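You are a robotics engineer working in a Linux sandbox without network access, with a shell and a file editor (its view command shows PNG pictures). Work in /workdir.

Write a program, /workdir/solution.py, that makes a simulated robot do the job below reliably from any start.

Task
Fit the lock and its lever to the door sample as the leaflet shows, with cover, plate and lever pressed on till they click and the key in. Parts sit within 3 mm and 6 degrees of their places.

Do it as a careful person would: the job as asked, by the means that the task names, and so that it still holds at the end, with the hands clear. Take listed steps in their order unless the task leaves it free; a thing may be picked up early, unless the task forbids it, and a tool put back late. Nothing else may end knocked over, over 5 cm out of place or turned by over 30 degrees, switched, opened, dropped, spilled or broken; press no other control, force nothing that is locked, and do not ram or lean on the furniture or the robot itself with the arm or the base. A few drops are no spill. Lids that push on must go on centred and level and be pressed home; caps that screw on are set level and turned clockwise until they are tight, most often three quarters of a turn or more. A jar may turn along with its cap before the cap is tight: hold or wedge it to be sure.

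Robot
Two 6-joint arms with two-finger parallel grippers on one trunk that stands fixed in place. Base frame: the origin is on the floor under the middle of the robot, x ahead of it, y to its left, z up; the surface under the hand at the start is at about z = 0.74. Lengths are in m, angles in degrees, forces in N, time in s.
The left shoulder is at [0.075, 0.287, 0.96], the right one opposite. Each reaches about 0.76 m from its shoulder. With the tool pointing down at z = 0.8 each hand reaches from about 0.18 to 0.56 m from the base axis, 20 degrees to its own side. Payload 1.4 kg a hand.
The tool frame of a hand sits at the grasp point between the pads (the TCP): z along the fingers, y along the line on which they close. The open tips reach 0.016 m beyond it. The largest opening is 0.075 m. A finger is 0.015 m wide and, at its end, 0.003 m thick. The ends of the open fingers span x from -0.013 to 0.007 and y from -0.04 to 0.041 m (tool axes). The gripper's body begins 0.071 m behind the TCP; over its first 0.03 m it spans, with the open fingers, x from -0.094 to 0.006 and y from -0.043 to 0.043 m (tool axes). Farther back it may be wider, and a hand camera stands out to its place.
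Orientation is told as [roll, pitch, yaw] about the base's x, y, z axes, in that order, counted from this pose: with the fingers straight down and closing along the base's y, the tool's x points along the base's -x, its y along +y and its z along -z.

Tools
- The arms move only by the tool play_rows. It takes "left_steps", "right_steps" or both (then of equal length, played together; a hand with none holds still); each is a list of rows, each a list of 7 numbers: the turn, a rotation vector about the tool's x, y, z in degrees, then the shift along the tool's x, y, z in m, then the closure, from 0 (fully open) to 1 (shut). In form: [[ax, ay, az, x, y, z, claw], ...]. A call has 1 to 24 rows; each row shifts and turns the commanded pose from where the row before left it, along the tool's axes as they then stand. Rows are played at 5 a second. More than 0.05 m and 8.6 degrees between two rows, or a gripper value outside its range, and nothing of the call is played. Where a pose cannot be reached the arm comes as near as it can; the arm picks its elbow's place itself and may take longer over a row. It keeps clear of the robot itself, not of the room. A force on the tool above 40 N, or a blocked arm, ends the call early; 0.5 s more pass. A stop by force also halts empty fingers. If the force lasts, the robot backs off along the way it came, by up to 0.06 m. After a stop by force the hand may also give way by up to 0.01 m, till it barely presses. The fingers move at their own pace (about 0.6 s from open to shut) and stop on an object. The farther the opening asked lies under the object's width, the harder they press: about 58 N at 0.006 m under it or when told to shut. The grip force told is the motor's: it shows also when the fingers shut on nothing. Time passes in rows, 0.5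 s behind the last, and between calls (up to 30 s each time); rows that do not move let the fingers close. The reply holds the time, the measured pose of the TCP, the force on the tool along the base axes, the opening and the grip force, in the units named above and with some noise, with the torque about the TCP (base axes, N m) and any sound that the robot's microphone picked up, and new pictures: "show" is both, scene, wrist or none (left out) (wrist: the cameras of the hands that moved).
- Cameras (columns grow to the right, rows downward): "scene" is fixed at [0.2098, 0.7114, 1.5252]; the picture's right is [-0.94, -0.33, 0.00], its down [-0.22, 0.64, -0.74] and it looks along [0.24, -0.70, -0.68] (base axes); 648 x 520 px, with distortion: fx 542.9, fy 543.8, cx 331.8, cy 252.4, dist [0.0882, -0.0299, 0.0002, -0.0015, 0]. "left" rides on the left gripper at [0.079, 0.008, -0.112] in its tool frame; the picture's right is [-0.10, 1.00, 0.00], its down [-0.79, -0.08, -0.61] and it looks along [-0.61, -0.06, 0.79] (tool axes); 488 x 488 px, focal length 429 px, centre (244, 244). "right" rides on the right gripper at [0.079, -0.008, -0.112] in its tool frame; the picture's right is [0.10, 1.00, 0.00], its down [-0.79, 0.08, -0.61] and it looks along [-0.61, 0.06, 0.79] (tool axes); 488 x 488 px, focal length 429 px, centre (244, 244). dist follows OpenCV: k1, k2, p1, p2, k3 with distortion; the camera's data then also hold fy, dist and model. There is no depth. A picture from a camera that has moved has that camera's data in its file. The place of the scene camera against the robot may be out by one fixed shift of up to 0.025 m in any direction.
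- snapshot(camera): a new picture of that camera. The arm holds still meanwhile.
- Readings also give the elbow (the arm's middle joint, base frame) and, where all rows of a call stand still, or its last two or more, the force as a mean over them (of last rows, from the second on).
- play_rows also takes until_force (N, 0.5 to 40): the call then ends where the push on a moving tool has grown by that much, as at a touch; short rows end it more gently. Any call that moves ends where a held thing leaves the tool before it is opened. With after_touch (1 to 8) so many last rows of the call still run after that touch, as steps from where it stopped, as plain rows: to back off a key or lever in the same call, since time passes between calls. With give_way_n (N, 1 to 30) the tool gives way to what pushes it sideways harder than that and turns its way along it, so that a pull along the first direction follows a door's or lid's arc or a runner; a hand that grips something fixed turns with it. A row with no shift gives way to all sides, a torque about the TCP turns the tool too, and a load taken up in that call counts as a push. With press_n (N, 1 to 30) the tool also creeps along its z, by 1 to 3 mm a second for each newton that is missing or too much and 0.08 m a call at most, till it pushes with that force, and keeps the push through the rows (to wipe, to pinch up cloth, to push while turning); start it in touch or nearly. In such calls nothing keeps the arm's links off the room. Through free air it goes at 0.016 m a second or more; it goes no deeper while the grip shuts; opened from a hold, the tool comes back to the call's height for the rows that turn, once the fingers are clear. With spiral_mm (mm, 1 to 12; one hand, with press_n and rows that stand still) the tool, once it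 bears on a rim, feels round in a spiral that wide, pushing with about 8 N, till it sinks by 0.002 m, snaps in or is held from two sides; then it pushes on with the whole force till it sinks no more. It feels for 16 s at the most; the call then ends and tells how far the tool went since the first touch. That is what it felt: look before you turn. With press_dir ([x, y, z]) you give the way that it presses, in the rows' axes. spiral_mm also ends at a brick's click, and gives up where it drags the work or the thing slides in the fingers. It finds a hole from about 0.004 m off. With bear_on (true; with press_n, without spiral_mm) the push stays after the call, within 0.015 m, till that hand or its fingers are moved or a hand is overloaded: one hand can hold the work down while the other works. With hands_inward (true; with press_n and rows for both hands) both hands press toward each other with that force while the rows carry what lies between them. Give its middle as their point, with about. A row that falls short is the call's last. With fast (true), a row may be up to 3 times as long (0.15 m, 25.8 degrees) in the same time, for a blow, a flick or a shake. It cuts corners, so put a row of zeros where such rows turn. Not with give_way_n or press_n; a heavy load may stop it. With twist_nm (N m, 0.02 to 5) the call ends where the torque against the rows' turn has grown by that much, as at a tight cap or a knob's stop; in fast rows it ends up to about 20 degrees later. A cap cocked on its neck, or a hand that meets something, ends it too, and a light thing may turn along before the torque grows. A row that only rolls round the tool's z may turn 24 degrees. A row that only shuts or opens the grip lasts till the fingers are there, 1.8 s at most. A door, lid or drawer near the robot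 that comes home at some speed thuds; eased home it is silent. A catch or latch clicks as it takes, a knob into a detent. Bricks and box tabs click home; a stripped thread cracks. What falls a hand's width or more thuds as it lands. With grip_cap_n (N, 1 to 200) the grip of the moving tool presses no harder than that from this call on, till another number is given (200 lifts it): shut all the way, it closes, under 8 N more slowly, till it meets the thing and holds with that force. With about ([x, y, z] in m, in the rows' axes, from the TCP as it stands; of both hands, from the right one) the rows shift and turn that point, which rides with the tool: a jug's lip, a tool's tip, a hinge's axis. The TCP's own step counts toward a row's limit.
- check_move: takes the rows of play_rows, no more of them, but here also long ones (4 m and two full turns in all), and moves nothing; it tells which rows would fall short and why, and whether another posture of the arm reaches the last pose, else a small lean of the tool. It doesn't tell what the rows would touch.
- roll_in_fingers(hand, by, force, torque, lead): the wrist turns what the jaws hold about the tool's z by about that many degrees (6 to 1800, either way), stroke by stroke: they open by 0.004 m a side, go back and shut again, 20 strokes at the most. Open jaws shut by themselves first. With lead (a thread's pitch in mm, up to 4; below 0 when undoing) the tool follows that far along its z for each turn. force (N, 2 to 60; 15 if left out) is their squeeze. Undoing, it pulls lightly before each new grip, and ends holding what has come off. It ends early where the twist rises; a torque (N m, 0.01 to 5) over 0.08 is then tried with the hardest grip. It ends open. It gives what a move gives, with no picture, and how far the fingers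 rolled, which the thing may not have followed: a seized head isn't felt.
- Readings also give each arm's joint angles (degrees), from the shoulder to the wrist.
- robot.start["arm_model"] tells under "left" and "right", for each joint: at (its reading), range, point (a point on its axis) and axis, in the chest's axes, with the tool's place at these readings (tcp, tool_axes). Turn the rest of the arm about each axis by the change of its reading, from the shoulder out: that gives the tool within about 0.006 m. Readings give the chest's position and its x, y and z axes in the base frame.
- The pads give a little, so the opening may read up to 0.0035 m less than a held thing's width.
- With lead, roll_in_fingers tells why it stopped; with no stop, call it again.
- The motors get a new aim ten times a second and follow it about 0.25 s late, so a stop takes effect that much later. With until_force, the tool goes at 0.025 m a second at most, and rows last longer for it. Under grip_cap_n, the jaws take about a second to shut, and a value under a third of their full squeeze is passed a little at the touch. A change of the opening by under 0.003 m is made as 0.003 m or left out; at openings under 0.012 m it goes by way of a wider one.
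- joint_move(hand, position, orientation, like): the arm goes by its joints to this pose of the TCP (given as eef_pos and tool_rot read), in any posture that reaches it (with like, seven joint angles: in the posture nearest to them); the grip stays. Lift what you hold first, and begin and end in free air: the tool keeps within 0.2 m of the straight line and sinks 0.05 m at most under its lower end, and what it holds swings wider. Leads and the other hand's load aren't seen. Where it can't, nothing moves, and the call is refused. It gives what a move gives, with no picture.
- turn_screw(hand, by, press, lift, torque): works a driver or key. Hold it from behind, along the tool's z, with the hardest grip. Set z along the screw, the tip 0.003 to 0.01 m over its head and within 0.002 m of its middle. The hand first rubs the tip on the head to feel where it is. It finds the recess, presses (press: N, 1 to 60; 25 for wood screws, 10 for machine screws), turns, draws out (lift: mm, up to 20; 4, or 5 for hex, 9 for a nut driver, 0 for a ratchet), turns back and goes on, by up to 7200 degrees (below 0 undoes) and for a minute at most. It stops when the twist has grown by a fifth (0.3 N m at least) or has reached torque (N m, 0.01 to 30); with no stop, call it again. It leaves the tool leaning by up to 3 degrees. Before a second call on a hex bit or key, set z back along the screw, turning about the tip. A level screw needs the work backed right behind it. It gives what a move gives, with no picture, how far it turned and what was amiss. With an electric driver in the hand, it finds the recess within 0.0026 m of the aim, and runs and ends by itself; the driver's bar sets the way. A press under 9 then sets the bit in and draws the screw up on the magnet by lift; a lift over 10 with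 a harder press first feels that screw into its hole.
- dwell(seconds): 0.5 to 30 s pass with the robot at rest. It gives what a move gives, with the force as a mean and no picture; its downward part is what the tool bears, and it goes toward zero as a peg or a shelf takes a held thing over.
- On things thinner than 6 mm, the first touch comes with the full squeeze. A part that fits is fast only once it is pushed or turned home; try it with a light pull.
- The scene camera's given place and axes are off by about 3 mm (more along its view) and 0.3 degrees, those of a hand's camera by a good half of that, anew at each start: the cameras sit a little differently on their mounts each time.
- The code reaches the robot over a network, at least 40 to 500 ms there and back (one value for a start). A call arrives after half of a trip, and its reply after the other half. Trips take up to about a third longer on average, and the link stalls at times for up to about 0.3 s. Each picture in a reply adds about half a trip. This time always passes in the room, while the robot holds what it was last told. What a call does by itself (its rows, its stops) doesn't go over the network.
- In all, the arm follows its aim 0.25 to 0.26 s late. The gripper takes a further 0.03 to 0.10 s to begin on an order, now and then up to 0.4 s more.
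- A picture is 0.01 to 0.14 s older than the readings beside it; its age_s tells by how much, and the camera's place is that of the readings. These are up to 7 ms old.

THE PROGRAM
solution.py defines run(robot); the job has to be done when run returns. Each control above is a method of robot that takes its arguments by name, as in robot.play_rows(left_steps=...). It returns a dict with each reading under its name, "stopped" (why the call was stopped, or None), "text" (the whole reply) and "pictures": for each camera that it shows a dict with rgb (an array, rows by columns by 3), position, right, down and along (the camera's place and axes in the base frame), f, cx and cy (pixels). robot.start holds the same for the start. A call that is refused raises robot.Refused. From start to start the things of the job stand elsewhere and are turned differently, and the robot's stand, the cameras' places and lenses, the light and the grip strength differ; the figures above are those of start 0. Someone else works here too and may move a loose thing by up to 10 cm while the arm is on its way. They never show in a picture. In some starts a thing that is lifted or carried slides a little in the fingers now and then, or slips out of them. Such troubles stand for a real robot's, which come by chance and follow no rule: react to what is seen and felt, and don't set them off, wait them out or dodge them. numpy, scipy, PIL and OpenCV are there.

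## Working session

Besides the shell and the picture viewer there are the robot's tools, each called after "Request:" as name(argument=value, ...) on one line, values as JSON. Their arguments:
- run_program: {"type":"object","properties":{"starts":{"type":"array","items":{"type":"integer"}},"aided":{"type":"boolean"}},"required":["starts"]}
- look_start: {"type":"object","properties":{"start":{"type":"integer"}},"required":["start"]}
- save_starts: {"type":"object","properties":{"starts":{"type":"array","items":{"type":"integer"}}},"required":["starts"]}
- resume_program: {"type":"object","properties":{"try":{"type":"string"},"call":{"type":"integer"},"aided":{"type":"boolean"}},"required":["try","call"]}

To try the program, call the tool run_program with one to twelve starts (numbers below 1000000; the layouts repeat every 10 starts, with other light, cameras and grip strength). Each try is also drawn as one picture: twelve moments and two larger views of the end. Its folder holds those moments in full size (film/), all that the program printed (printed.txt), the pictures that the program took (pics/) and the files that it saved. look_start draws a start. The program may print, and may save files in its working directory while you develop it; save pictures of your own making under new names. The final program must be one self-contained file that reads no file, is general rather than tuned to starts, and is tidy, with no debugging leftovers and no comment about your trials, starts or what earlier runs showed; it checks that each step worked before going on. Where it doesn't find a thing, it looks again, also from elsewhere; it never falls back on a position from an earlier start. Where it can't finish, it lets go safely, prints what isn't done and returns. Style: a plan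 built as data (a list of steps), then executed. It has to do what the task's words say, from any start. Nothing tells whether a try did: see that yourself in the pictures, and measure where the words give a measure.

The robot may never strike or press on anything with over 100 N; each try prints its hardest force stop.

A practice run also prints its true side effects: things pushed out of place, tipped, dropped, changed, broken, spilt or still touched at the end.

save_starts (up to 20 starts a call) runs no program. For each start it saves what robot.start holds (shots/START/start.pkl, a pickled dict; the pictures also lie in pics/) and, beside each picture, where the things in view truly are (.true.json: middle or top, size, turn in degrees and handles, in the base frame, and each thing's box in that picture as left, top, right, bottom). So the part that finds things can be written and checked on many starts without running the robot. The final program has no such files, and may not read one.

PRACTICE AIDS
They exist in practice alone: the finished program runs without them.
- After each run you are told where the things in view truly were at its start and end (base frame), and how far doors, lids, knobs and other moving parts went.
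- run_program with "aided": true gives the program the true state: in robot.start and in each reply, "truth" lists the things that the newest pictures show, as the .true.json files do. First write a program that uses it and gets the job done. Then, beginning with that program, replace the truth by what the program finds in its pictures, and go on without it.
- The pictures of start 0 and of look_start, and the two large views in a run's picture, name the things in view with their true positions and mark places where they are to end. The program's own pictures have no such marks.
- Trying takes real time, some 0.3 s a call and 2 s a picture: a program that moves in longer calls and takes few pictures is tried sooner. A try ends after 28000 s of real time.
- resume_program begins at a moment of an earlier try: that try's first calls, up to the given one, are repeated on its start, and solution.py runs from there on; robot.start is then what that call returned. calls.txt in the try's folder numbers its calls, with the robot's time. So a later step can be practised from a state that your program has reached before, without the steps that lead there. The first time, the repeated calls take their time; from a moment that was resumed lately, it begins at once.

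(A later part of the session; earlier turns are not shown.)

```bash
cd /workdir && ls && wc -l src/*.py
```

```text
__pycache__
dev.py
harness.py
kin.py
mont.py
pics
plot.py
resume.txt
runs
shots
solution.py
src
start0
tmp
   85 src/a_geom.py
  136 src/b_shape.py
  197 src/c_models.py
  209 src/d_vision.py
  186 src/e_belief.py
  119 src/f_eyes.py
  224 src/g_arms.py
   73 src/h_parts.py
  106 src/i_search.py
  117 src/j_job.py
 1452 total
```

```bash
cd /workdir && cat src/a_geom.py src/b_shape.py src/c_models.py
```

```text
from functools import lru_cache

import numpy as np
import cv2
from scipy.optimize import least_squares
from scipy.spatial import ConvexHull
from scipy.spatial.transform import Rotation

MM = 0.001
X, Y, Z = np.eye(3)


# ---------------------------------------------------------------- poses

def unit(v):
    v = np.asarray(v, float)
    return v / np.linalg.norm(v, axis=-1, keepdims=True)


def rot(vector):
    """The rotation matrix of a rotation vector in radians."""
    return cv2.Rodrigues(np.asarray(vector, float))[0]


def turn(axis, degrees):
    return rot(np.asarray(axis, float) * np.radians(degrees))


def rotvec(matrix):
    return Rotation.from_matrix(matrix[:3, :3]).as_rotvec()


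def pose(place=(0, 0, 0), axes=None):
    result = np.eye(4)
    result[:3, 3] = place
    if axes is not None:
        result[:3, :3] = axes
    return result


def flat(x, y, z, yaw):
    return pose((x, y, z), turn(Z, yaw))


def inv(a):
    return pose(-a[:3, :3].T @ a[:3, 3], a[:3, :3].T)


def carry(a, points):
    return np.asarray(points, float) @ a[:3, :3].T + a[:3, 3]


def nudge(six):
    """The pose of a small shift (first three) and turn (last three)."""
    return pose(six[:3], rot(six[3:6]))


def six_of(a):
    return np.r_[a[:3, 3], rotvec(a)]


def yaw_of(a):
    return np.degrees(np.arctan2(a[1, 0] - a[0, 1], a[0, 0] + a[1, 1]))


def tilt_of(a):
    return np.degrees(np.arccos(np.clip(a[2, 2], -1, 1)))


def wrap(degrees, period=360.0):
    return (degrees + period / 2) % period - period / 2


def shifted(a, by):
    return pose(a[:3, 3] + by, a[:3, :3])


def about(point, axes):
    """The pose that turns round a point given in millimetres."""
    return pose((np.eye(3) - axes) @ point * MM, axes)


def apart(a, b):
    """The distance and the angle in degrees between two poses."""
    return np.linalg.norm(a[:3, 3] - b[:3, 3]), np.degrees(np.linalg.norm(rotvec(inv(a) @ b)))


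# ---------------------------------------------------------------- shapes

class Shape:
    """A rigid thing as sampled edges, round tubes and convex solids. It is built in millimetres.

    An edge sample holds its place, its direction, the normals of the two faces that meet there
    and a shade: 1 where the inner side of a hole's rim is to be the darker one, else 0.
    """

    def __init__(self):
        self.edges = np.zeros((0, 13))
        self.tubes = []
        self.solids = []
        self.cloud = np.zeros((0, 3))

    def samples(self, places, directions, first, second, shade=0):
        count = len(places)
        columns = [np.broadcast_to(v, (count, 3)) for v in (np.asarray(places) * MM, directions, first, second)]
        self.edges = np.vstack([self.edges, np.hstack(columns + [np.full((count, 1), shade)])])

    def line(self, a, b, first, second=None, step=3.0, shade=0):
        a, b = np.array(a, float), np.array(b, float)
        count = max(2, int(np.linalg.norm(b - a) / step + 0.37))
        share = (np.arange(count) + 0.75) / (count + 0.5)
        self.samples(a + share[:, None] * (b - a), unit(b - a), first, first if second is None else second, shade)

    def arc(self, centre, radius, face, wall=False, span=(0, 360), step=2.0, shade=0):
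        count = max(10, int(np.radians(span[1] - span[0]) * radius / step + 0.37))
        angles = np.radians(span[0] + (np.arange(count) + 0.5) / count * (span[1] - span[0]))
        out = np.c_[np.cos(angles), np.sin(angles), 0 * angles]
        self.samples(centre + radius * out, np.cross(Z, out), face, out if wall else face, shade)

    def rim(self, points, face, step=3.0, shade=0, closed=True):
        """The rim of a hole or mark in a face, counter-clockwise as seen from outside."""
        for a, b in list(zip(points, points[1:] + points[:1]))[:None if closed else -1]:
            self.line(a, b, face, step=step, shade=shade)

    def keyhole(self, centre, radius, half_width, length, shade=1, step=1.5):
        """The rim of a cylinder's profile: a round end at the centre and a blade toward -y."""
        half = np.arcsin(half_width / radius)
        root = -radius * np.cos(half)
        self.arc(centre, radius, Z, span=(np.degrees(half) - 90, 270 - np.degrees(half)), step=step, shade=shade)
        outline = [(-half_width, root, 0), (-half_width, -length, 0), (half_width, -length, 0), (half_width, root, 0)]
        self.rim([np.add(centre, p) for p in outline], Z, step, shade, closed=False)

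    def solid(self, points):
        points = np.array(points, float) * MM
        hull = ConvexHull(points)
        self.solids.append(hull.equations[np.unique(hull.equations.round(6), axis=0, return_index=True)[1]])
        ends = points[hull.simplices], points[np.roll(hull.simplices, 1, axis=1)]
        cloud = np.linspace(*ends, 2 + int(np.ptp(points, axis=0).max() / 0.005)).reshape(-1, 3)
        cells = np.unique(np.round(cloud / 0.006).astype(int) @ (1, 1000, 1000000), return_index=True)[1]
        self.cloud = np.vstack([self.cloud, points, cloud[cells]])
        self.low, self.high = self.cloud.min(0), self.cloud.max(0)
        self.middle, self.radius = (self.low + self.high) / 2, np.linalg.norm(self.high - self.low) / 2

    def block(self, low, high):
        self.solid([(x, y, z) for x in (low[0], high[0]) for y in (low[1], high[1]) for z in (low[2], high[2])])

    def box(self, low, high, step=3.0, without=()):
        """A box with its edges, but for those that border on the faces named, as '-z'."""
        ends = np.array([low, high], float)
        for k in range(3):
            i, j = (k + 1) % 3, (k + 2) % 3
            for u in (0, 1):
                for v in (0, 1):
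                    if "-+"[u] + "xyz"[i] in without or "-+"[v] + "xyz"[j] in without:
                        continue
                    a, b = ends.copy()
                    a[i] = b[i] = ends[u, i]
                    a[j] = b[j] = ends[v, j]
                    self.line(a, b, np.eye(3)[i] * (2 * u - 1), np.eye(3)[j] * (2 * v - 1), step)
        self.block(low, high)

    def rod(self, a, b, radius, step=2.0, outline=True):
        a, b = np.array(a, float), np.array(b, float)
        axis = unit(b - a)
        u = unit(np.cross(axis, Y if abs(axis[1]) < 0.9 else X))
        angles = np.arange(20)[:, None] * np.pi / 10
        ring = radius * (np.cos(angles) * u + np.sin(angles) * np.cross(axis, u))
        self.solid(np.vstack([a + ring, b + ring]))
        if outline:
            count = max(2, int(np.linalg.norm(b - a) / step + 0.37))
            share = (np.arange(count)[:, None] + 0.75) / (count + 0.5)
            self.tubes.append(((a + share * (b - a)) * MM, axis, radius * MM))

    def disc(self, radius, low, high, step=2.5):
        self.arc((0, 0, high), radius, Z, wall=True, step=step)
        self.arc((0, 0, low), radius, -Z, wall=True, step=step)
        self.rod((0, 0, low), (0, 0, high), radius)

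    def seen_from(self, eye):
        """Places, directions and shades of the edges and outlines that face the eye."""
        sight = unit(eye - self.edges[:, :3])
        facing = np.maximum((sight * self.edges[:, 6:9]).sum(1), (sight * self.edges[:, 9:12]).sum(1))
        parts = [self.edges[facing > 0.03][:, [0, 1, 2, 3, 4, 5, 12]]]
        for middles, axis, radius in self.tubes:
            across = eye - middles[0]
            across = across - axis * (across @ axis)
            ratio = radius / np.linalg.norm(across)
            if ratio < 0.9:
                for side in (-1, 1):
                    out = ratio * unit(across) + side * np.sqrt(1 - ratio ** 2) * np.cross(axis, unit(across))
                    parts.append(np.c_[middles + radius * out, np.tile(np.r_[axis, 0], (len(middles), 1))])
        return np.vstack(parts)

    def hides(self, points, eye, grow=-0.15 * MM):
        """Which of the points lie behind or in this shape, as seen from the eye."""
        hidden = np.zeros(len(points), bool)
        for planes in self.solids:
            at_point = points @ planes[:, :3].T + planes[:, 3] - grow
            at_eye = planes[:, :3] @ eye + planes[:, 3] - grow
            with np.errstate(divide="ignore", invalid="ignore"):
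                share = at_point / (at_point - at_eye)
            enters = np.where((at_point > 0) & (at_eye <= 0), share, 0).max(1)
            leaves = np.where((at_point <= 0) & (at_eye > 0), share, 1).min(1)
            hidden |= ~((at_point > 0) & (at_eye > 0)).any(1) & (enters < leaves)
        return hidden

    def distance(self, points, limit):
        """How far the nearest of the points is from this shape, or the limit if that is less."""
        near = points[((points > self.low - limit) & (points < self.high + limit)).all(1)]
        if not len(near):
            return limit
        return min(limit, *((near @ planes[:, :3].T + planes[:, 3]).max(1).min() for planes in self.solids))


def gap(first, first_place, second, second_place, limit=0.03):
    """The room between two shapes, up to a limit; below 0 where they overlap."""
    between = inv(first_place) @ second_place
    if np.linalg.norm(carry(between, second.middle) - first.middle) > first.radius + second.radius + limit:
        return limit
    room = first.distance(carry(between, second.cloud), limit)
    return min(room, second.distance(carry(inv(between), first.cloud), limit))


# ---------------------------------------------------------------- the things of the job
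# All share the axes of the door sample: x into the door from its edge, y from the keyhole
# toward the spindle, z up.

def door_shape():
    """Origin: the middle of the spindle hole in the upper face."""
    s = Shape()
    s.box((-55.1, -169, -39.6), (94, 109.9, 0), step=6)
    s.arc((0, 0, 0), 7.7, Z, shade=1, step=1.5)
    for x in (-19, 19):
        s.arc((x, 0, 0), 3.55, Z, shade=1, step=1.5)
    s.keyhole((0, -72, 0), 9, 5.5, 25)
    s.rim([(-55.1, 88.5, -30.4), (-55.1, -148.5, -30.4), (-55.1, -148.5, -9.2), (-55.1, 88.5, -9.2)], -X, 6)
    return s


def stand_shape():
    """The blocks and the base plate under the door sample, in the door's frame."""
    s = Shape()
    s.block((-60, -192, -66), (99, 133, -58))
    s.block((-55, -169, -58), (94, 110, -40))
    return s


def rest_shape():
    """The lock's rest, in the frame of the lock that lies on it."""
    s = Shape()
    s.block((-47, -120, -31), (25, 60, -7.3))
    return s


def mortise_shape():
    """The mouth of the empty mortise, in the door's frame."""
    s = Shape()
    s.rim([(-51.9, 53.1, -12.2), (-51.9, 53.1, -27.4), (-51.9, -113.1, -27.4), (-51.9, -113.1, -12.2)],
          -X, 4, shade=1, closed=False)
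    return s


def door_with_mortise():
    s = door_shape()
    s.edges = np.vstack([s.edges, mortise_shape().edges])
    s.solids.pop()
    s.block((-51.9, -169, -39.6), (94, 109.9, 0))
    s.block((-55.1, -169, -9.2), (-51.9, 109.9, 0))
    s.block((-55.1, -169, -39.6), (-51.9, 109.9, -30.4))
    return s


def lock_shape():
    """Origin: the middle of the square hole, halfway through the case."""
    s = Shape()
    s.box((-55, -147.5, -9.8), (-52, 87.5, 9.8), step=5)
    s.box((-52, -112.3, -7), (24.7, 52.3, 7), step=4, without=("-x",))
    s.keyhole((0, -72, 7), 8.9, 5.4, 24.9)
    s.arc((0, 0, 7), 10.6, Z)
    s.rim([(-4.2, -4.2, 7), (4.2, -4.2, 7), (4.2, 4.2, 7), (-4.2, 4.2, 7)], Z, 2, shade=1)
    s.rim([(-55.2, -59, -4.5), (-55.2, -94, -4.5), (-55.2, -94, 4.5), (-55.2, -59, 4.5)], -X, 2.5)
    s.block((-66, 9, -6), (-55, 38, 6))
    angles = np.arange(10)[:, None] * np.pi / 5
    out = np.cos(angles) * Y + np.sin(angles) * Z
    for y in (73.7, -133.7):
        s.samples((-55.1, y, 0) + 2.8 * out, np.cross(-X, out), -X, -X, shade=1)
    return s


def holder_shape():
    """Origin: the middle of the upper face."""
    s = Shape()
    s.box((-70, -100, -29.5), (69.5, 99.7, 0), step=5)
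    s.keyhole((-40, 25, 0), 9.1, 5.6, 25.2)
    return s


def cylinder_shape():
    """Origin: the mouth of the keyway."""
    s = Shape()
    outline = [(-5, -6.9), (-5, -21.5), (-2, -24.5), (2, -24.5), (5, -21.5), (5, -6.9)]
    sides = list(zip(outline, outline[1:]))
    normals = [unit((b[1] - a[1], a[0] - b[0], 0)) for a, b in sides]
    for z, face in ((0, Z), (-65.4, -Z)):
        s.arc((0, 0, z), 8.5, face, wall=True, span=(-54, 234), step=1.5)
        for (a, b), normal in zip(sides, normals):
            s.line((*a, z), (*b, z), face, normal, 1.5)
    for corner, first, second in zip(outline, normals[:1] + normals, normals + normals[-1:]):
        s.line((*corner, -65.4), (*corner, 0), first, second, 4)
    s.rod((0, 0, -65.4), (0, 0, 0), 8.5, step=3)
    s.solid([(*corner, z) for corner in outline for z in (0, -65.4)])
    s.rim([(-2.1, -5.3, 0), (2.1, -5.3, 0), (2.1, 5.3, 0), (-2.1, 5.3, 0)], Z, 1.5)
    cam = [(-6.9, -28.8), (-16, -28.8), (-16, -37.6), (-6.9, -37.6)]
    for side in (-1, 1):
        s.rim([(5.05 * side, y, z) for y, z in cam[::side]], side * X, 1.5, shade=1)
    return s


def spindle_shape():
    """Origin: the middle of the upper end."""
    s = Shape()
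    s.box((-4, -4, -90.3), (4, 4, -1.7), step=2.5, without=("-z", "+z"))
    for end, shoulder, face in ((0, -1.7, Z), (-92, -90.3, -Z)):
        for k in range(4):
            out, along = turn(Z, 90 * k)[:, :2].T
            s.line(4 * (out - along) + shoulder * Z, 4 * (out + along) + shoulder * Z, out, unit(out + face), 1.5)
            s.line(2.6 * (out - along) + end * Z, 2.6 * (out + along) + end * Z, face, unit(out + face), 1.5)
    return s


def rose_shape():
    """Origin: the middle of the upper face."""
    s = Shape()
    s.disc(24.9, -7.8, 0)
    s.arc((0, 0, 0), 6.2, Z, step=1.5)
    for x in (-19, 19):
        s.rod((x, 0, -17), (x, 0, -7.8), 3, step=1.2)
    return s


def cover_shape():
    """Origin: the middle of the upper face."""
    s = Shape()
    s.disc(27, -8.9, 0)
    s.arc((0, 0, 0), 6.3, Z, shade=1, step=1.3)
    return s


def plate_shape():
    """Origin: the middle of the upper face."""
    s = Shape()
    s.disc(27, -8.9, 0)
    s.keyhole((0, 8.1, 0), 9, 5.5, 25.2)
    return s


def lever_shape():
    """Origin: the mouth of the socket."""
    s = Shape()
    s.arc((0, 0, 0), 9.45, -Z, wall=True, step=1.5)
    s.rod((0, 0, 0), (0, 0, 37), 9.45)
    s.rod((14, 0, 50.5), (121, 0, 50.5), 9.45, step=3)
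    s.rod((1, 0, 39), (12, 0, 49.5), 9.45, outline=False)
    return s


def key_shape():
    """Origin: the middle of the head's upper edge."""
    s = Shape()
    s.box((-2.6, -12.3, -22.5), (2.6, 12.3, -0.2), step=1.5)
    s.box((-1.2, -4.5, -54), (1.2, 4.5, -27), step=2, without=("-z", "+z"))
    return s


def finger_shape(opening):
    """The fingers and the gripper's body in the tool frame, with edges near the tips."""
    s = Shape()
    for side in (-1, 1):
        def at(x, out, z):
            return x, side * (opening / MM / 2 + out), z
        s.line(at(7.05, 3.05, 13.2), at(7.05, 6.7, -7.3), X, step=1.5)
        s.line(at(7.3, 7.75, -13.3), at(7.3, 15.7, -32.3), X, step=1.5)
        s.line(at(6, 0.6, 16.1), at(6, 2.0, 16.1), X, step=0.5)
        s.line(at(3, 0, 14.45), at(-2, 0, 14.45), -side * Y, step=1.2)
        s.line(at(-9, 0, 10.2), at(-36.2, 1.2, -21.3), -side * Y, step=3)
        waist = [at(-26, 0, -10), at(7, 0, -10), at(-26, 3, -10), at(7, 7.3, -10)]
        s.solid(waist + [at(7, 0, 16), at(-5, 0, 15), at(7, 2.6, 16), at(-5, 2.6, 15)])
        s.solid(waist + [at(7, 22, -47), at(7, 24, -66), at(7, 0, -66), at(-76, 0, -66), at(-76, 24, -66)])
        s.solid([at(x, out, z) for out in (0, 24) for x, z in ((-55, -48), (-94, -60), (-94, -72), (-55, -72))])
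    s.block((-94, -43, -101), (9, 43, -64))
    return s


@lru_cache(maxsize=64)
def hand_shape(opening):
    """The gripper with its camera and wrist, in the tool frame."""
    s = finger_shape(opening)
    s.block((-9, -25, -146), (56, 25, -122))
    s.block((56, -32, -146), (102, 32, -97))
    s.rod((-44, 0, -200), (-44, 0, -101), 33, outline=False)
    return s


@lru_cache(maxsize=64)
def forearm_shape():
    """Origin: the wrist's pitch joint; z runs toward the elbow."""
    s = Shape()
    s.rod((0, 0, -35), (0, 0, 250), 40, outline=False)
    return s


@lru_cache(maxsize=1)
def platform_shape():
    """The robot's own platform and post in the base frame, with the margin that the robot keeps."""
    s = Shape()
    s.solid([(x, y, z) for y in (-480, 480) for x, z in ((60, 843), (166, 843), (166, 878), (152, 893), (60, 893))])
    s.block((-80, -50, 900), (20, 50, 1400))
    return s
```

```bash
cd /workdir && cat src/d_vision.py src/e_belief.py
```

```text
# ---------------------------------------------------------------- pictures

class Picture:
    """A hand camera's picture with its edge strengths and the shapes that block part of it."""

    def __init__(self, data):
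        self.rgb = data["rgb"]
        self.focal = data["f"]
        self.centre = np.array([data["cx"], data["cy"]]) - 0.5
        self.size = np.array(self.rgb.shape[1::-1])
        self.blockers = []
        self.smooth = cv2.GaussianBlur(self.rgb.astype(np.float32), (0, 0), 0.7)
        self.level = cv2.GaussianBlur(self.smooth.mean(2), (0, 0), 4) + 25
        dx, dy = (cv2.Sobel(self.smooth, -1, *k, scale=1 / 8) / self.level[..., None] for k in ((1, 0), (0, 1)))
        self.slopes = dx, dy
        self.faint = max(0.012, 1.6 * np.median(np.sqrt((dx * dx + dy * dy).sum(2))[:170]))
        self.fields = {}
        red, green, blue = np.log(cv2.GaussianBlur(self.smooth, (0, 0), 1) + 8).transpose(2, 0, 1)
        warmth, yellow = red - blue, 1.5 * green - 0.5 * red - blue
        brass = (yellow > np.clip(np.median(yellow[:170]), 0.1, 0.22) + 0.15) & (self.level > 55)
        self.paints = {"grey": (warmth < np.clip(np.median(warmth[:170]), 0.27, 0.48) - 0.12) & (self.level > 70),
                       "brass": cv2.dilate(brass.astype(np.uint8), np.ones((5, 5), np.uint8)) > 0,
                       "any": np.ones(warmth.shape, bool)}

    def at(self, values, pixels):
        """The values under these pixels, with 0 outside the picture."""
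        whole = np.clip(pixels + 0.5, 0, self.size - 1).astype(np.int32)
        return values[whole[..., 1], whole[..., 0]] * (np.abs(whole - pixels).max(-1) < 1)

    def pixels(self, points):
        return self.centre + self.focal * points[..., :2] / np.maximum(points[..., 2:], 0.01)

    def field(self, blur):
        """Per pixel: the edges' doubled direction and the way in which it gets brighter, both bounded."""
        if blur not in self.fields:
            dx, dy = self.slopes
            power = (dx * dx + dy * dy).sum(2) + (2 * self.faint) ** 2
            rise = 1 / np.sqrt(3 * (power + (4 * self.faint) ** 2))
            planes = [(dx * dx - dy * dy).sum(2) / power, 2 * (dx * dy).sum(2) / power,
                      dx.sum(2) * rise, dy.sum(2) * rise]
            self.fields[blur] = cv2.GaussianBlur(np.dstack(planes).astype(np.float32), (0, 0), blur)
        return self.fields[blur]

    def unblocked(self, points, blockers=()):
        """Which points, given in the camera's frame, are in the picture and not behind something."""
        pixels = self.pixels(points)
        free = (points[:, 2] > 0.03) & (pixels > 3).all(1) & (pixels < self.size - 4).all(1)
        for shape, place, grow in [*self.blockers, *blockers]:
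            back = inv(place)
            free[free] = ~shape.hides(carry(back, points[free]), back[:3, 3], grow)
        return free

    def project(self, shape, place, blockers=(), clip=True):
        """Points, pixels, edge normals and shades of a shape that stands at `place` in the camera's frame."""
        eye = inv(place)[:3, 3]
        edges = shape.seen_from(eye)
        total = ~shape.hides(edges[:, :3], eye)
        edges = edges[total]
        if clip:
            edges = edges[self.unblocked(carry(place, edges[:, :3]), blockers)]
        pixels = self.pixels(carry(place, edges[:, :3]))
        along = unit(self.pixels(carry(place, edges[:, :3] + 1e-4 * edges[:, 3:6])) - pixels + 1e-12)
        return edges[:, :3], pixels, np.c_[along[:, 1], -along[:, 0]], edges[:, 6]

    def crossings(self, pixels, normals, shades, reach, most=5):
        """Offsets and strengths of the strongest edges that lie across each normal, within reach."""
        steps = np.arange(-reach - 1, reach + 1.01, 0.5)
        along = np.c_[-normals[:, 1], normals[:, 0]]
        profile = 0
        for k in (-1.5, 0, 1.5):
            grid = ((pixels + k * along)[:, None] + steps[None, :, None] * normals[:, None]).astype(np.float32)
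            profile = profile + cv2.remap(self.smooth, grid, None, cv2.INTER_CUBIC, borderMode=cv2.BORDER_REPLICATE)
        level = self.level[pixels[:, 1].astype(int), pixels[:, 0].astype(int)]
        slope = (profile[:, 2:] - profile[:, :-2]) / (3 * level[:, None, None])
        size = np.linalg.norm(slope, axis=2)
        before, here, after = size[:, :-2], size[:, 1:-1], size[:, 2:]
        peak = (here > after) & (here >= before) & ~((shades[:, None] > 0) & (slope[:, 1:-1].sum(2) > 0))
        offsets = steps[2:-2] + 0.25 * (before - after) / np.minimum(before - 2 * here + after, -1e-9)
        order = np.argsort(-here * peak, axis=1)[:, :most]
        here, peak, offsets = (np.take_along_axis(v, order, 1) for v in (here, peak, offsets))
        strength = peak * here ** 2 / (here ** 2 + (1.5 * self.faint) ** 2) * (0.75 + 0.25 * here / (here + 0.1))
        return np.where(peak, offsets, 0), strength


class Fit:
    """Where a shape stands in a camera's frame, how well its edges agree, and what they tell."""

    def __init__(self, place, matches=(), shades=(), information=np.zeros((6, 6)), pull=np.zeros(6)):
        self.place, self.count = place, len(matches)
        self.quality = np.mean(matches) if self.count else 0.0
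        holes = np.compress(shades, matches)
        self.holes = holes.mean() if len(holes) >= 10 else None
        temper = np.linalg.inv(np.eye(6) + information @ spread(0.12, 0.06))
        self.information, self.pull = temper @ information, temper @ pull

    def good(self, quality=0.42, count=30):
        return self.quality >= quality and self.count >= count

    def __repr__(self):
        return "%.2f/%d" % (self.quality, self.count) + ("" if self.holes is None else "/%.2f" % self.holes)


def pixel_slopes(picture, place, points, normals):
    """How far each edge point moves along its normal as the shape shifts and turns in its own frame."""
    seen = carry(place, points)
    pull = picture.focal / seen[:, 2:] * np.c_[normals, -(normals * seen[:, :2]).sum(1) / seen[:, 2]]
    pull = pull @ place[:3, :3]
    return np.c_[pull, np.cross(points, pull)]


def refine(picture, shape, start, expected, stiffness, blockers=(), reach=6.0):
    """Draws a shape onto the picture's edges, first loosely, then tightly, held by a prior pose."""
    place = start
    for reach, widths in ((reach, np.geomspace(reach / 2, 1.0, 6)), (3.0, (1.0, 0.8, 0.6, 0.5, 0.5))):
        points, pixels, normals, shades = picture.project(shape, place, blockers)
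        if len(points) < 8:
            return Fit(place)
        offsets, strength = picture.crossings(pixels, normals, shades, reach)
        for width in widths:
            misses = offsets - ((picture.pixels(carry(place, points)) - pixels) * normals).sum(1)[:, None]
            likely = strength * np.exp(-0.5 * (misses / width) ** 2)
            share = likely / (likely.sum(1, keepdims=True) + 0.12)
            slopes = pixel_slopes(picture, place, points, normals)
            scale = 1 / (2.0 * width) ** 2
            information = scale * (slopes.T * share.sum(1)) @ slopes
            pull = scale * slopes.T @ (share * misses).sum(1) - stiffness @ six_of(inv(expected) @ place)
            place = place @ nudge(np.linalg.solve(information + stiffness, pull))
    matches = (strength * np.exp(-0.5 * (misses / 0.7) ** 2)).max(1)
    return Fit(place, matches, shades, information, stiffness @ six_of(inv(expected) @ place))


def spread(shift_mm, turn_degrees):
    """The covariance of a pose with these standard deviations along and about its axes."""
    return np.diag(np.r_[np.broadcast_to(shift_mm, 3) * MM, np.radians(np.broadcast_to(turn_degrees, 3))] ** 2)


def agreement(picture, blur, pixels, normals, shades, free):
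    """The mean agreement of edge samples with the picture, for many placings at once."""
    columns, rows = (np.clip(pixels[..., k] + 0.5, 0, picture.size[k] - 1).astype(np.int32) for k in (0, 1))
    nx, ny = normals[..., 0], normals[..., 1]
    weights = np.stack([nx * nx - ny * ny, 2 * nx * ny, -1.5 * nx * shades, -1.5 * ny * shades], -1)
    values = np.einsum("...k,...k->...", picture.field(blur)[rows, columns], weights.astype(np.float32))
    visible = picture.at(free, pixels)
    return (values * visible).sum(-1) / np.maximum(visible.sum(-1), 0.7 * len(shades))


def fit_near(picture, shape, expected, covariance, blockers=(), tries=4):
    """The best fit of a shape near an expected pose. Starts are drawn from the pose's covariance."""
    stiffness = np.linalg.inv(covariance)
    points, pixels, normals, shades = picture.project(shape, expected, blockers)
    if len(points) < 8:
        return Fit(expected)
    slopes = pixel_slopes(picture, expected, points, normals)
    reach = np.sqrt(np.mean(np.einsum("ij,jk,ik->i", slopes, covariance, slopes)))
    starts = [expected]
    if reach > 1.5:
        keep = slice(None, None, max(1, len(points) // 110))
        random = np.random.default_rng(0)
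        root = np.linalg.cholesky(covariance)
        draws, free = np.zeros((1, 6)), np.ones(picture.size[::-1], bool)
        for size, blur in ((1.2, 3.0), (0.5, 2.0), (0.25, 1.2), (0.12, 1.2)):
            draws = np.repeat(draws, 900 // len(draws), 0)
            draws = draws + size * random.normal(size=draws.shape)
            moves = draws @ root.T
            moved = points[keep] @ Rotation.from_rotvec(moves[:, 3:]).as_matrix().transpose(0, 2, 1) + moves[:, None, :3]
            score = agreement(picture, blur, picture.pixels(carry(expected, moved)), normals[keep], shades[keep], free)
            draws = draws[np.argsort(0.001 * (draws ** 2).sum(1) - score)[:15]]
        starts += [expected @ nudge(root @ draw) for draw in draws[:tries - 1]]
    fits = [refine(picture, shape, start, expected, stiffness, blockers, np.clip(2 * reach, 3, 7) if k == 0 else 4.0)
            for k, start in enumerate(starts)]

    def merit(fit):
        off = six_of(inv(expected) @ fit.place)
        return fit.quality * min(1, fit.count / (0.8 * len(points))) - 0.002 * off @ stiffness @ off
    return max(fits, key=merit)


def sweep(picture, camera, kind, area, most=4):
    """Likely poses on the table of a kind of thing, anywhere in the area (x0, x1, y0, y1)."""
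    rows, columns = np.mgrid[0:picture.size[1]:4, 0:picture.size[0]:4] + 2.0
    rays = np.c_[(np.c_[columns.ravel(), rows.ravel()] - picture.centre) / picture.focal, np.ones(rows.size)]
    free = picture.unblocked(0.2 * rays).reshape(rows.shape).repeat(4, 0).repeat(4, 1)
    back = inv(camera)
    tile = 20 * kind.step
    grid = np.stack(np.meshgrid(*[(np.arange(20) - 9.5) * kind.step] * 2, [0.0]), -1).reshape(-1, 3)
    found = []
    for x in np.arange(area[0] + tile / 2, area[1] + tile / 2, tile):
        for y in np.arange(area[2] + tile / 2, area[3] + tile / 2, tile):
            probes = carry(back, grid[:, None] + carry(kind.resting, kind.probes) + (x, y, 0))
            fitting = picture.at(picture.paints[kind.paint] & free, picture.pixels(probes)).mean(1) >= 0.7
            if not fitting.any():
                continue
            offsets = grid[fitting]
            blur = float(np.clip(np.round(kind.step * picture.focal / probes[..., 2].mean() * 1.2) / 2, 1, 4))
            for yaw in kind.yaws:
                place = flat(x, y, 0, yaw) @ kind.resting
                points, _, normals, shades = picture.project(kind.shape, back @ place, clip=False)
                keep = slice(None, None, max(1, len(points) // 70))
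                seen = carry(back @ place, points[keep])[None] + (offsets @ back[:3, :3].T)[:, None]
                score = agreement(picture, blur, picture.pixels(seen), normals[keep], shades[keep], free)
                found.append((score.max() * np.sqrt(blur), shifted(place, offsets[score.argmax()])))
    found.sort(key=lambda entry: -entry[0])
    best = []
    for _, place in found[:60]:
        if len(best) < most and all(np.dot(apart(place, other), (100, 0.05)) > 1.2 for other in best):
            best.append(place)
    return best


# ---------------------------------------------------------------- arms and beliefs

HANDS = ("left", "right")
TABLE = 0.74


def read_pose(reply, hand):
    axes = Rotation.from_euler("xyz", reply[hand + "_tool_rot"], degrees=True).as_matrix()
    return pose(reply[hand + "_eef_pos"], axes @ np.diag([-1.0, 1, -1]))


def camera_pose(data):
    return pose(data["position"], Rotation.from_matrix(np.c_[data["right"], data["down"], data["along"]]).as_matrix())


class Chain:
    """An arm's geometry: a swivel, three parallel joints, and two wrist joints whose axes meet."""

    def __init__(self, start, hand):
        model, moving = start["arm_model"][hand], [0, 1, 3, 4, 5, 6]
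        at, points, axes = (np.array(model[key], float)[moving] for key in ("at", "point", "axis"))
        self.limits = np.array(model["range"], float)[moving]
        self.limits[0] = np.sort(-axes[0, 2] * self.limits[0])
        self.base = start["chest position"] + np.r_[points[0, :2], points[1, 2]]
        self.shoulder = np.linalg.norm(points[1, :2] - points[0, :2])
        wrist = points[4] + axes[4] * ((points[5] - points[4]) @ axes[4])
        self.lengths = np.linalg.norm(np.diff([*points[1:4], wrist], axis=0), axis=1)
        forearm = (points[3] - points[2]) @ turn(Z, axes[0, 2] * at[0])
        self.bend = np.degrees(np.arctan2(forearm[0], forearm[2])) - at[1] - at[2]
        self.tip = np.array(model["tool_axes"]) @ (model["tcp"] - wrist)

    def links(self, q):
        """The tool's pose, and for each joint a point on its axis and that axis."""
        swivel = turn(Z, -q[0])
        angles = np.radians(np.cumsum(q[1:4]) + (0, self.bend, 0))
        steps = self.lengths[:, None] * (np.sin(angles)[:, None] * swivel[:, 0] + np.cos(angles)[:, None] * Z)
        points = self.base + np.cumsum([0 * Z, self.shoulder * swivel[:, 0], *steps, 0 * Z], axis=0)
        pitched = swivel @ rot(Y * angles[2])
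        axes = pitched @ turn(X, 90 - q[4]) @ turn(Z, -q[5])
        lines = np.array([-Z, *[swivel[:, 1]] * 3, -pitched[:, 0], -axes[:, 2]])
        return pose(points[5] + axes @ self.tip, axes), points, lines

    def tool(self, q):
        return self.links(q)[0]

    def slopes(self, q):
        """How the tool shifts and turns in its own frame per radian of each joint."""
        tool, points, lines = self.links(q)
        return np.c_[np.cross(lines, tool[:3, 3] - points) @ tool[:3, :3], lines @ tool[:3, :3]].T

    def joints(self, tool):
        """The joint angles for a tool pose. Out of reach, the elbow's angle lies below its range."""
        wrist = tool[:3, 3] - tool[:3, :3] @ self.tip - self.base
        swivel = -np.degrees(np.arctan2(wrist[1], wrist[0]))
        axes = turn(Z, swivel) @ tool[:3, :3]
        pitch = np.arctan2(axes[0, 2], axes[2, 2]) % (2 * np.pi)
        out = np.hypot(*wrist[:2]) - self.shoulder - self.lengths[2] * np.sin(pitch)
        up = wrist[2] - self.lengths[2] * np.cos(pitch)
        upper, lower = self.lengths[:2]
        cosine = (out ** 2 + up ** 2 - upper ** 2 - lower ** 2) / (2 * upper * lower)
        elbow = np.arccos(np.clip(cosine, -1, 1)) - 10 * max(cosine - 1, 0) - (cosine > 1)
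        lift = np.arctan2(out, up) - np.arctan2(lower * np.sin(elbow), upper + lower * np.cos(elbow))
        side, roll = np.arcsin(np.clip(-axes[1, 2], -1, 1)), np.arctan2(axes[1, 0], axes[1, 1])
        q = np.degrees([0, lift, elbow, pitch - lift - elbow, -side, -roll])
        return q + (swivel, 0, -self.bend, self.bend, 90, 0)

    def margin(self, q):
        """Degrees left to the nearest joint limit; a nearly straight elbow counts as one."""
        return min((q - self.limits[:, 0]).min(), (self.limits[:, 1] - q).min(), (q[2] + self.bend - 22) / 2)


def adjoint(a):
    """Carries a small shift and turn from the frame `a` to the frame that it is given in."""
    result = np.kron(np.eye(2), a[:3, :3])
    result[:3, 3:] = np.cross(a[:3, 3], a[:3, :3].T).T
    return result


class Belief:
    """A Kalman filter over the arms' errors and a tree of poses: cameras and things hang on parents.

    Each arm has a lasting error per joint and a passing one, which fades as the arm moves.
    """

    LASTING = np.radians([1.0, 1.5, 1.5, 2.5, 2.5, 2.5])
    PASSING = np.radians([0.08, 0.08, 0.1, 0.15, 0.15, 0.15])

    def __init__(self, start):
        self.chains = {hand: Chain(start, hand) for hand in HANDS}
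        self.q, self.errors, self.mounts, self.parent, self.local, self.slot = {}, {}, {}, {}, {}, {}
        self.cov = np.zeros((0, 0))
        for hand in HANDS:
            self.q[hand] = self.chains[hand].joints(read_pose(start, hand))
            self.errors[hand] = np.zeros(12)
            self.extend(hand, np.diag(np.r_[self.LASTING, self.PASSING] ** 2))
            self.mounts[hand] = inv(read_pose(start, hand)) @ camera_pose(start["pictures"][hand])
            self.put(hand + " camera", hand, self.mounts[hand], spread((1.6, 1.6, 3), 0.2))

    def extend(self, name, cov):
        self.slot[name] = slice(len(self.cov), len(self.cov) + len(cov))
        self.cov = np.pad(self.cov, (0, len(cov)))
        self.cov[self.slot[name], self.slot[name]] = cov

    def put(self, name, parent, local, cov):
        """Forgets what was known of a thing and sets it anew."""
        if name not in self.slot:
            self.extend(name, cov)
        rows = self.slot[name]
        self.cov[rows], self.cov[:, rows] = 0, 0
        self.cov[rows, rows] = cov
        self.parent[name], self.local[name] = parent, local

    def loosen(self, name, cov):
        self.cov[self.slot[name], self.slot[name]] += cov

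    def hang(self, name, parent):
        """Gives a thing another parent where it stands."""
        self.local[name], slopes = self.between(parent, name)
        change = np.eye(len(self.cov))
        change[self.slot[name]] = slopes
        self.cov = change @ self.cov @ change.T
        self.parent[name] = parent

    def moved(self, hand, read):
        """Takes in a new reading of the tool's pose."""
        q = self.chains[hand].joints(read)
        way = np.abs(q - self.q[hand]).max()
        keep = np.exp(-np.sqrt(way / 25)) if way > 0.15 else 1.0
        scale = np.ones(len(self.cov))
        scale[self.slot[hand]][6:] = keep
        self.cov *= np.outer(scale, scale)
        self.loosen(hand, np.diag(np.r_[self.PASSING ** 2 * way / 1000, self.PASSING ** 2 * (1 - keep ** 2)]))
        self.errors[hand][6:] *= keep
        self.q[hand] = q

    def offsets(self, hand):
        """True less read joint angles, in degrees."""
        return np.degrees(self.errors[hand][:6] + self.errors[hand][6:])

    def place(self, name):
        if name in HANDS:
            return self.chains[name].tool(self.q[name] + self.offsets(name))
        return np.eye(4) if name == "room" else self.place(self.parent[name]) @ self.local[name]

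    def slopes(self, name):
        result = np.zeros((6, len(self.cov)))
        if name in HANDS:
            result[:, self.slot[name]] = np.tile(self.chains[name].slopes(self.q[name] + self.offsets(name)), 2)
        elif name != "room":
            result = adjoint(inv(self.local[name])) @ self.slopes(self.parent[name])
            result[:, self.slot[name]] += np.eye(6)
        return result

    def between(self, frame, name):
        """A thing's pose in another's frame, and its slopes with respect to the filter's state."""
        place = inv(self.place(frame)) @ self.place(name)
        return place, self.slopes(name) - adjoint(inv(place)) @ self.slopes(frame)

    def expect(self, frame, name):
        place, slopes = self.between(frame, name)
        return place, slopes @ self.cov @ slopes.T

    def learn(self, frame, name, place, information, pull=np.zeros(6)):
        """Takes in a measured pose of a thing in a frame; `pull` is the evidence's slope at that pose."""
        total = np.zeros(len(self.cov))
        for _ in range(3):
            now, slopes = self.between(frame, name)
            gain = self.cov @ slopes.T @ np.linalg.inv(np.eye(6) + information @ slopes @ self.cov @ slopes.T)
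            step = gain @ (pull + information @ (six_of(inv(now) @ place) + slopes @ total)) - total
            total += step
            for key, rows in self.slot.items():
                if key in HANDS:
                    self.errors[key] += step[rows]
                else:
                    self.local[key] = self.local[key] @ nudge(step[rows])
        self.cov -= gain @ information @ slopes @ self.cov
        self.cov = (self.cov + self.cov.T) / 2

    def surprise(self, frame, name, fit):
        """The squared number of standard deviations by which a fit departs from what was expected."""
        now, cov = self.expect(frame, name)
        pull = fit.pull + fit.information @ six_of(inv(now) @ fit.place)
        information = fit.information + np.linalg.inv(spread(300, 100))
        return pull @ np.linalg.solve(information + information @ cov @ information, pull)
```

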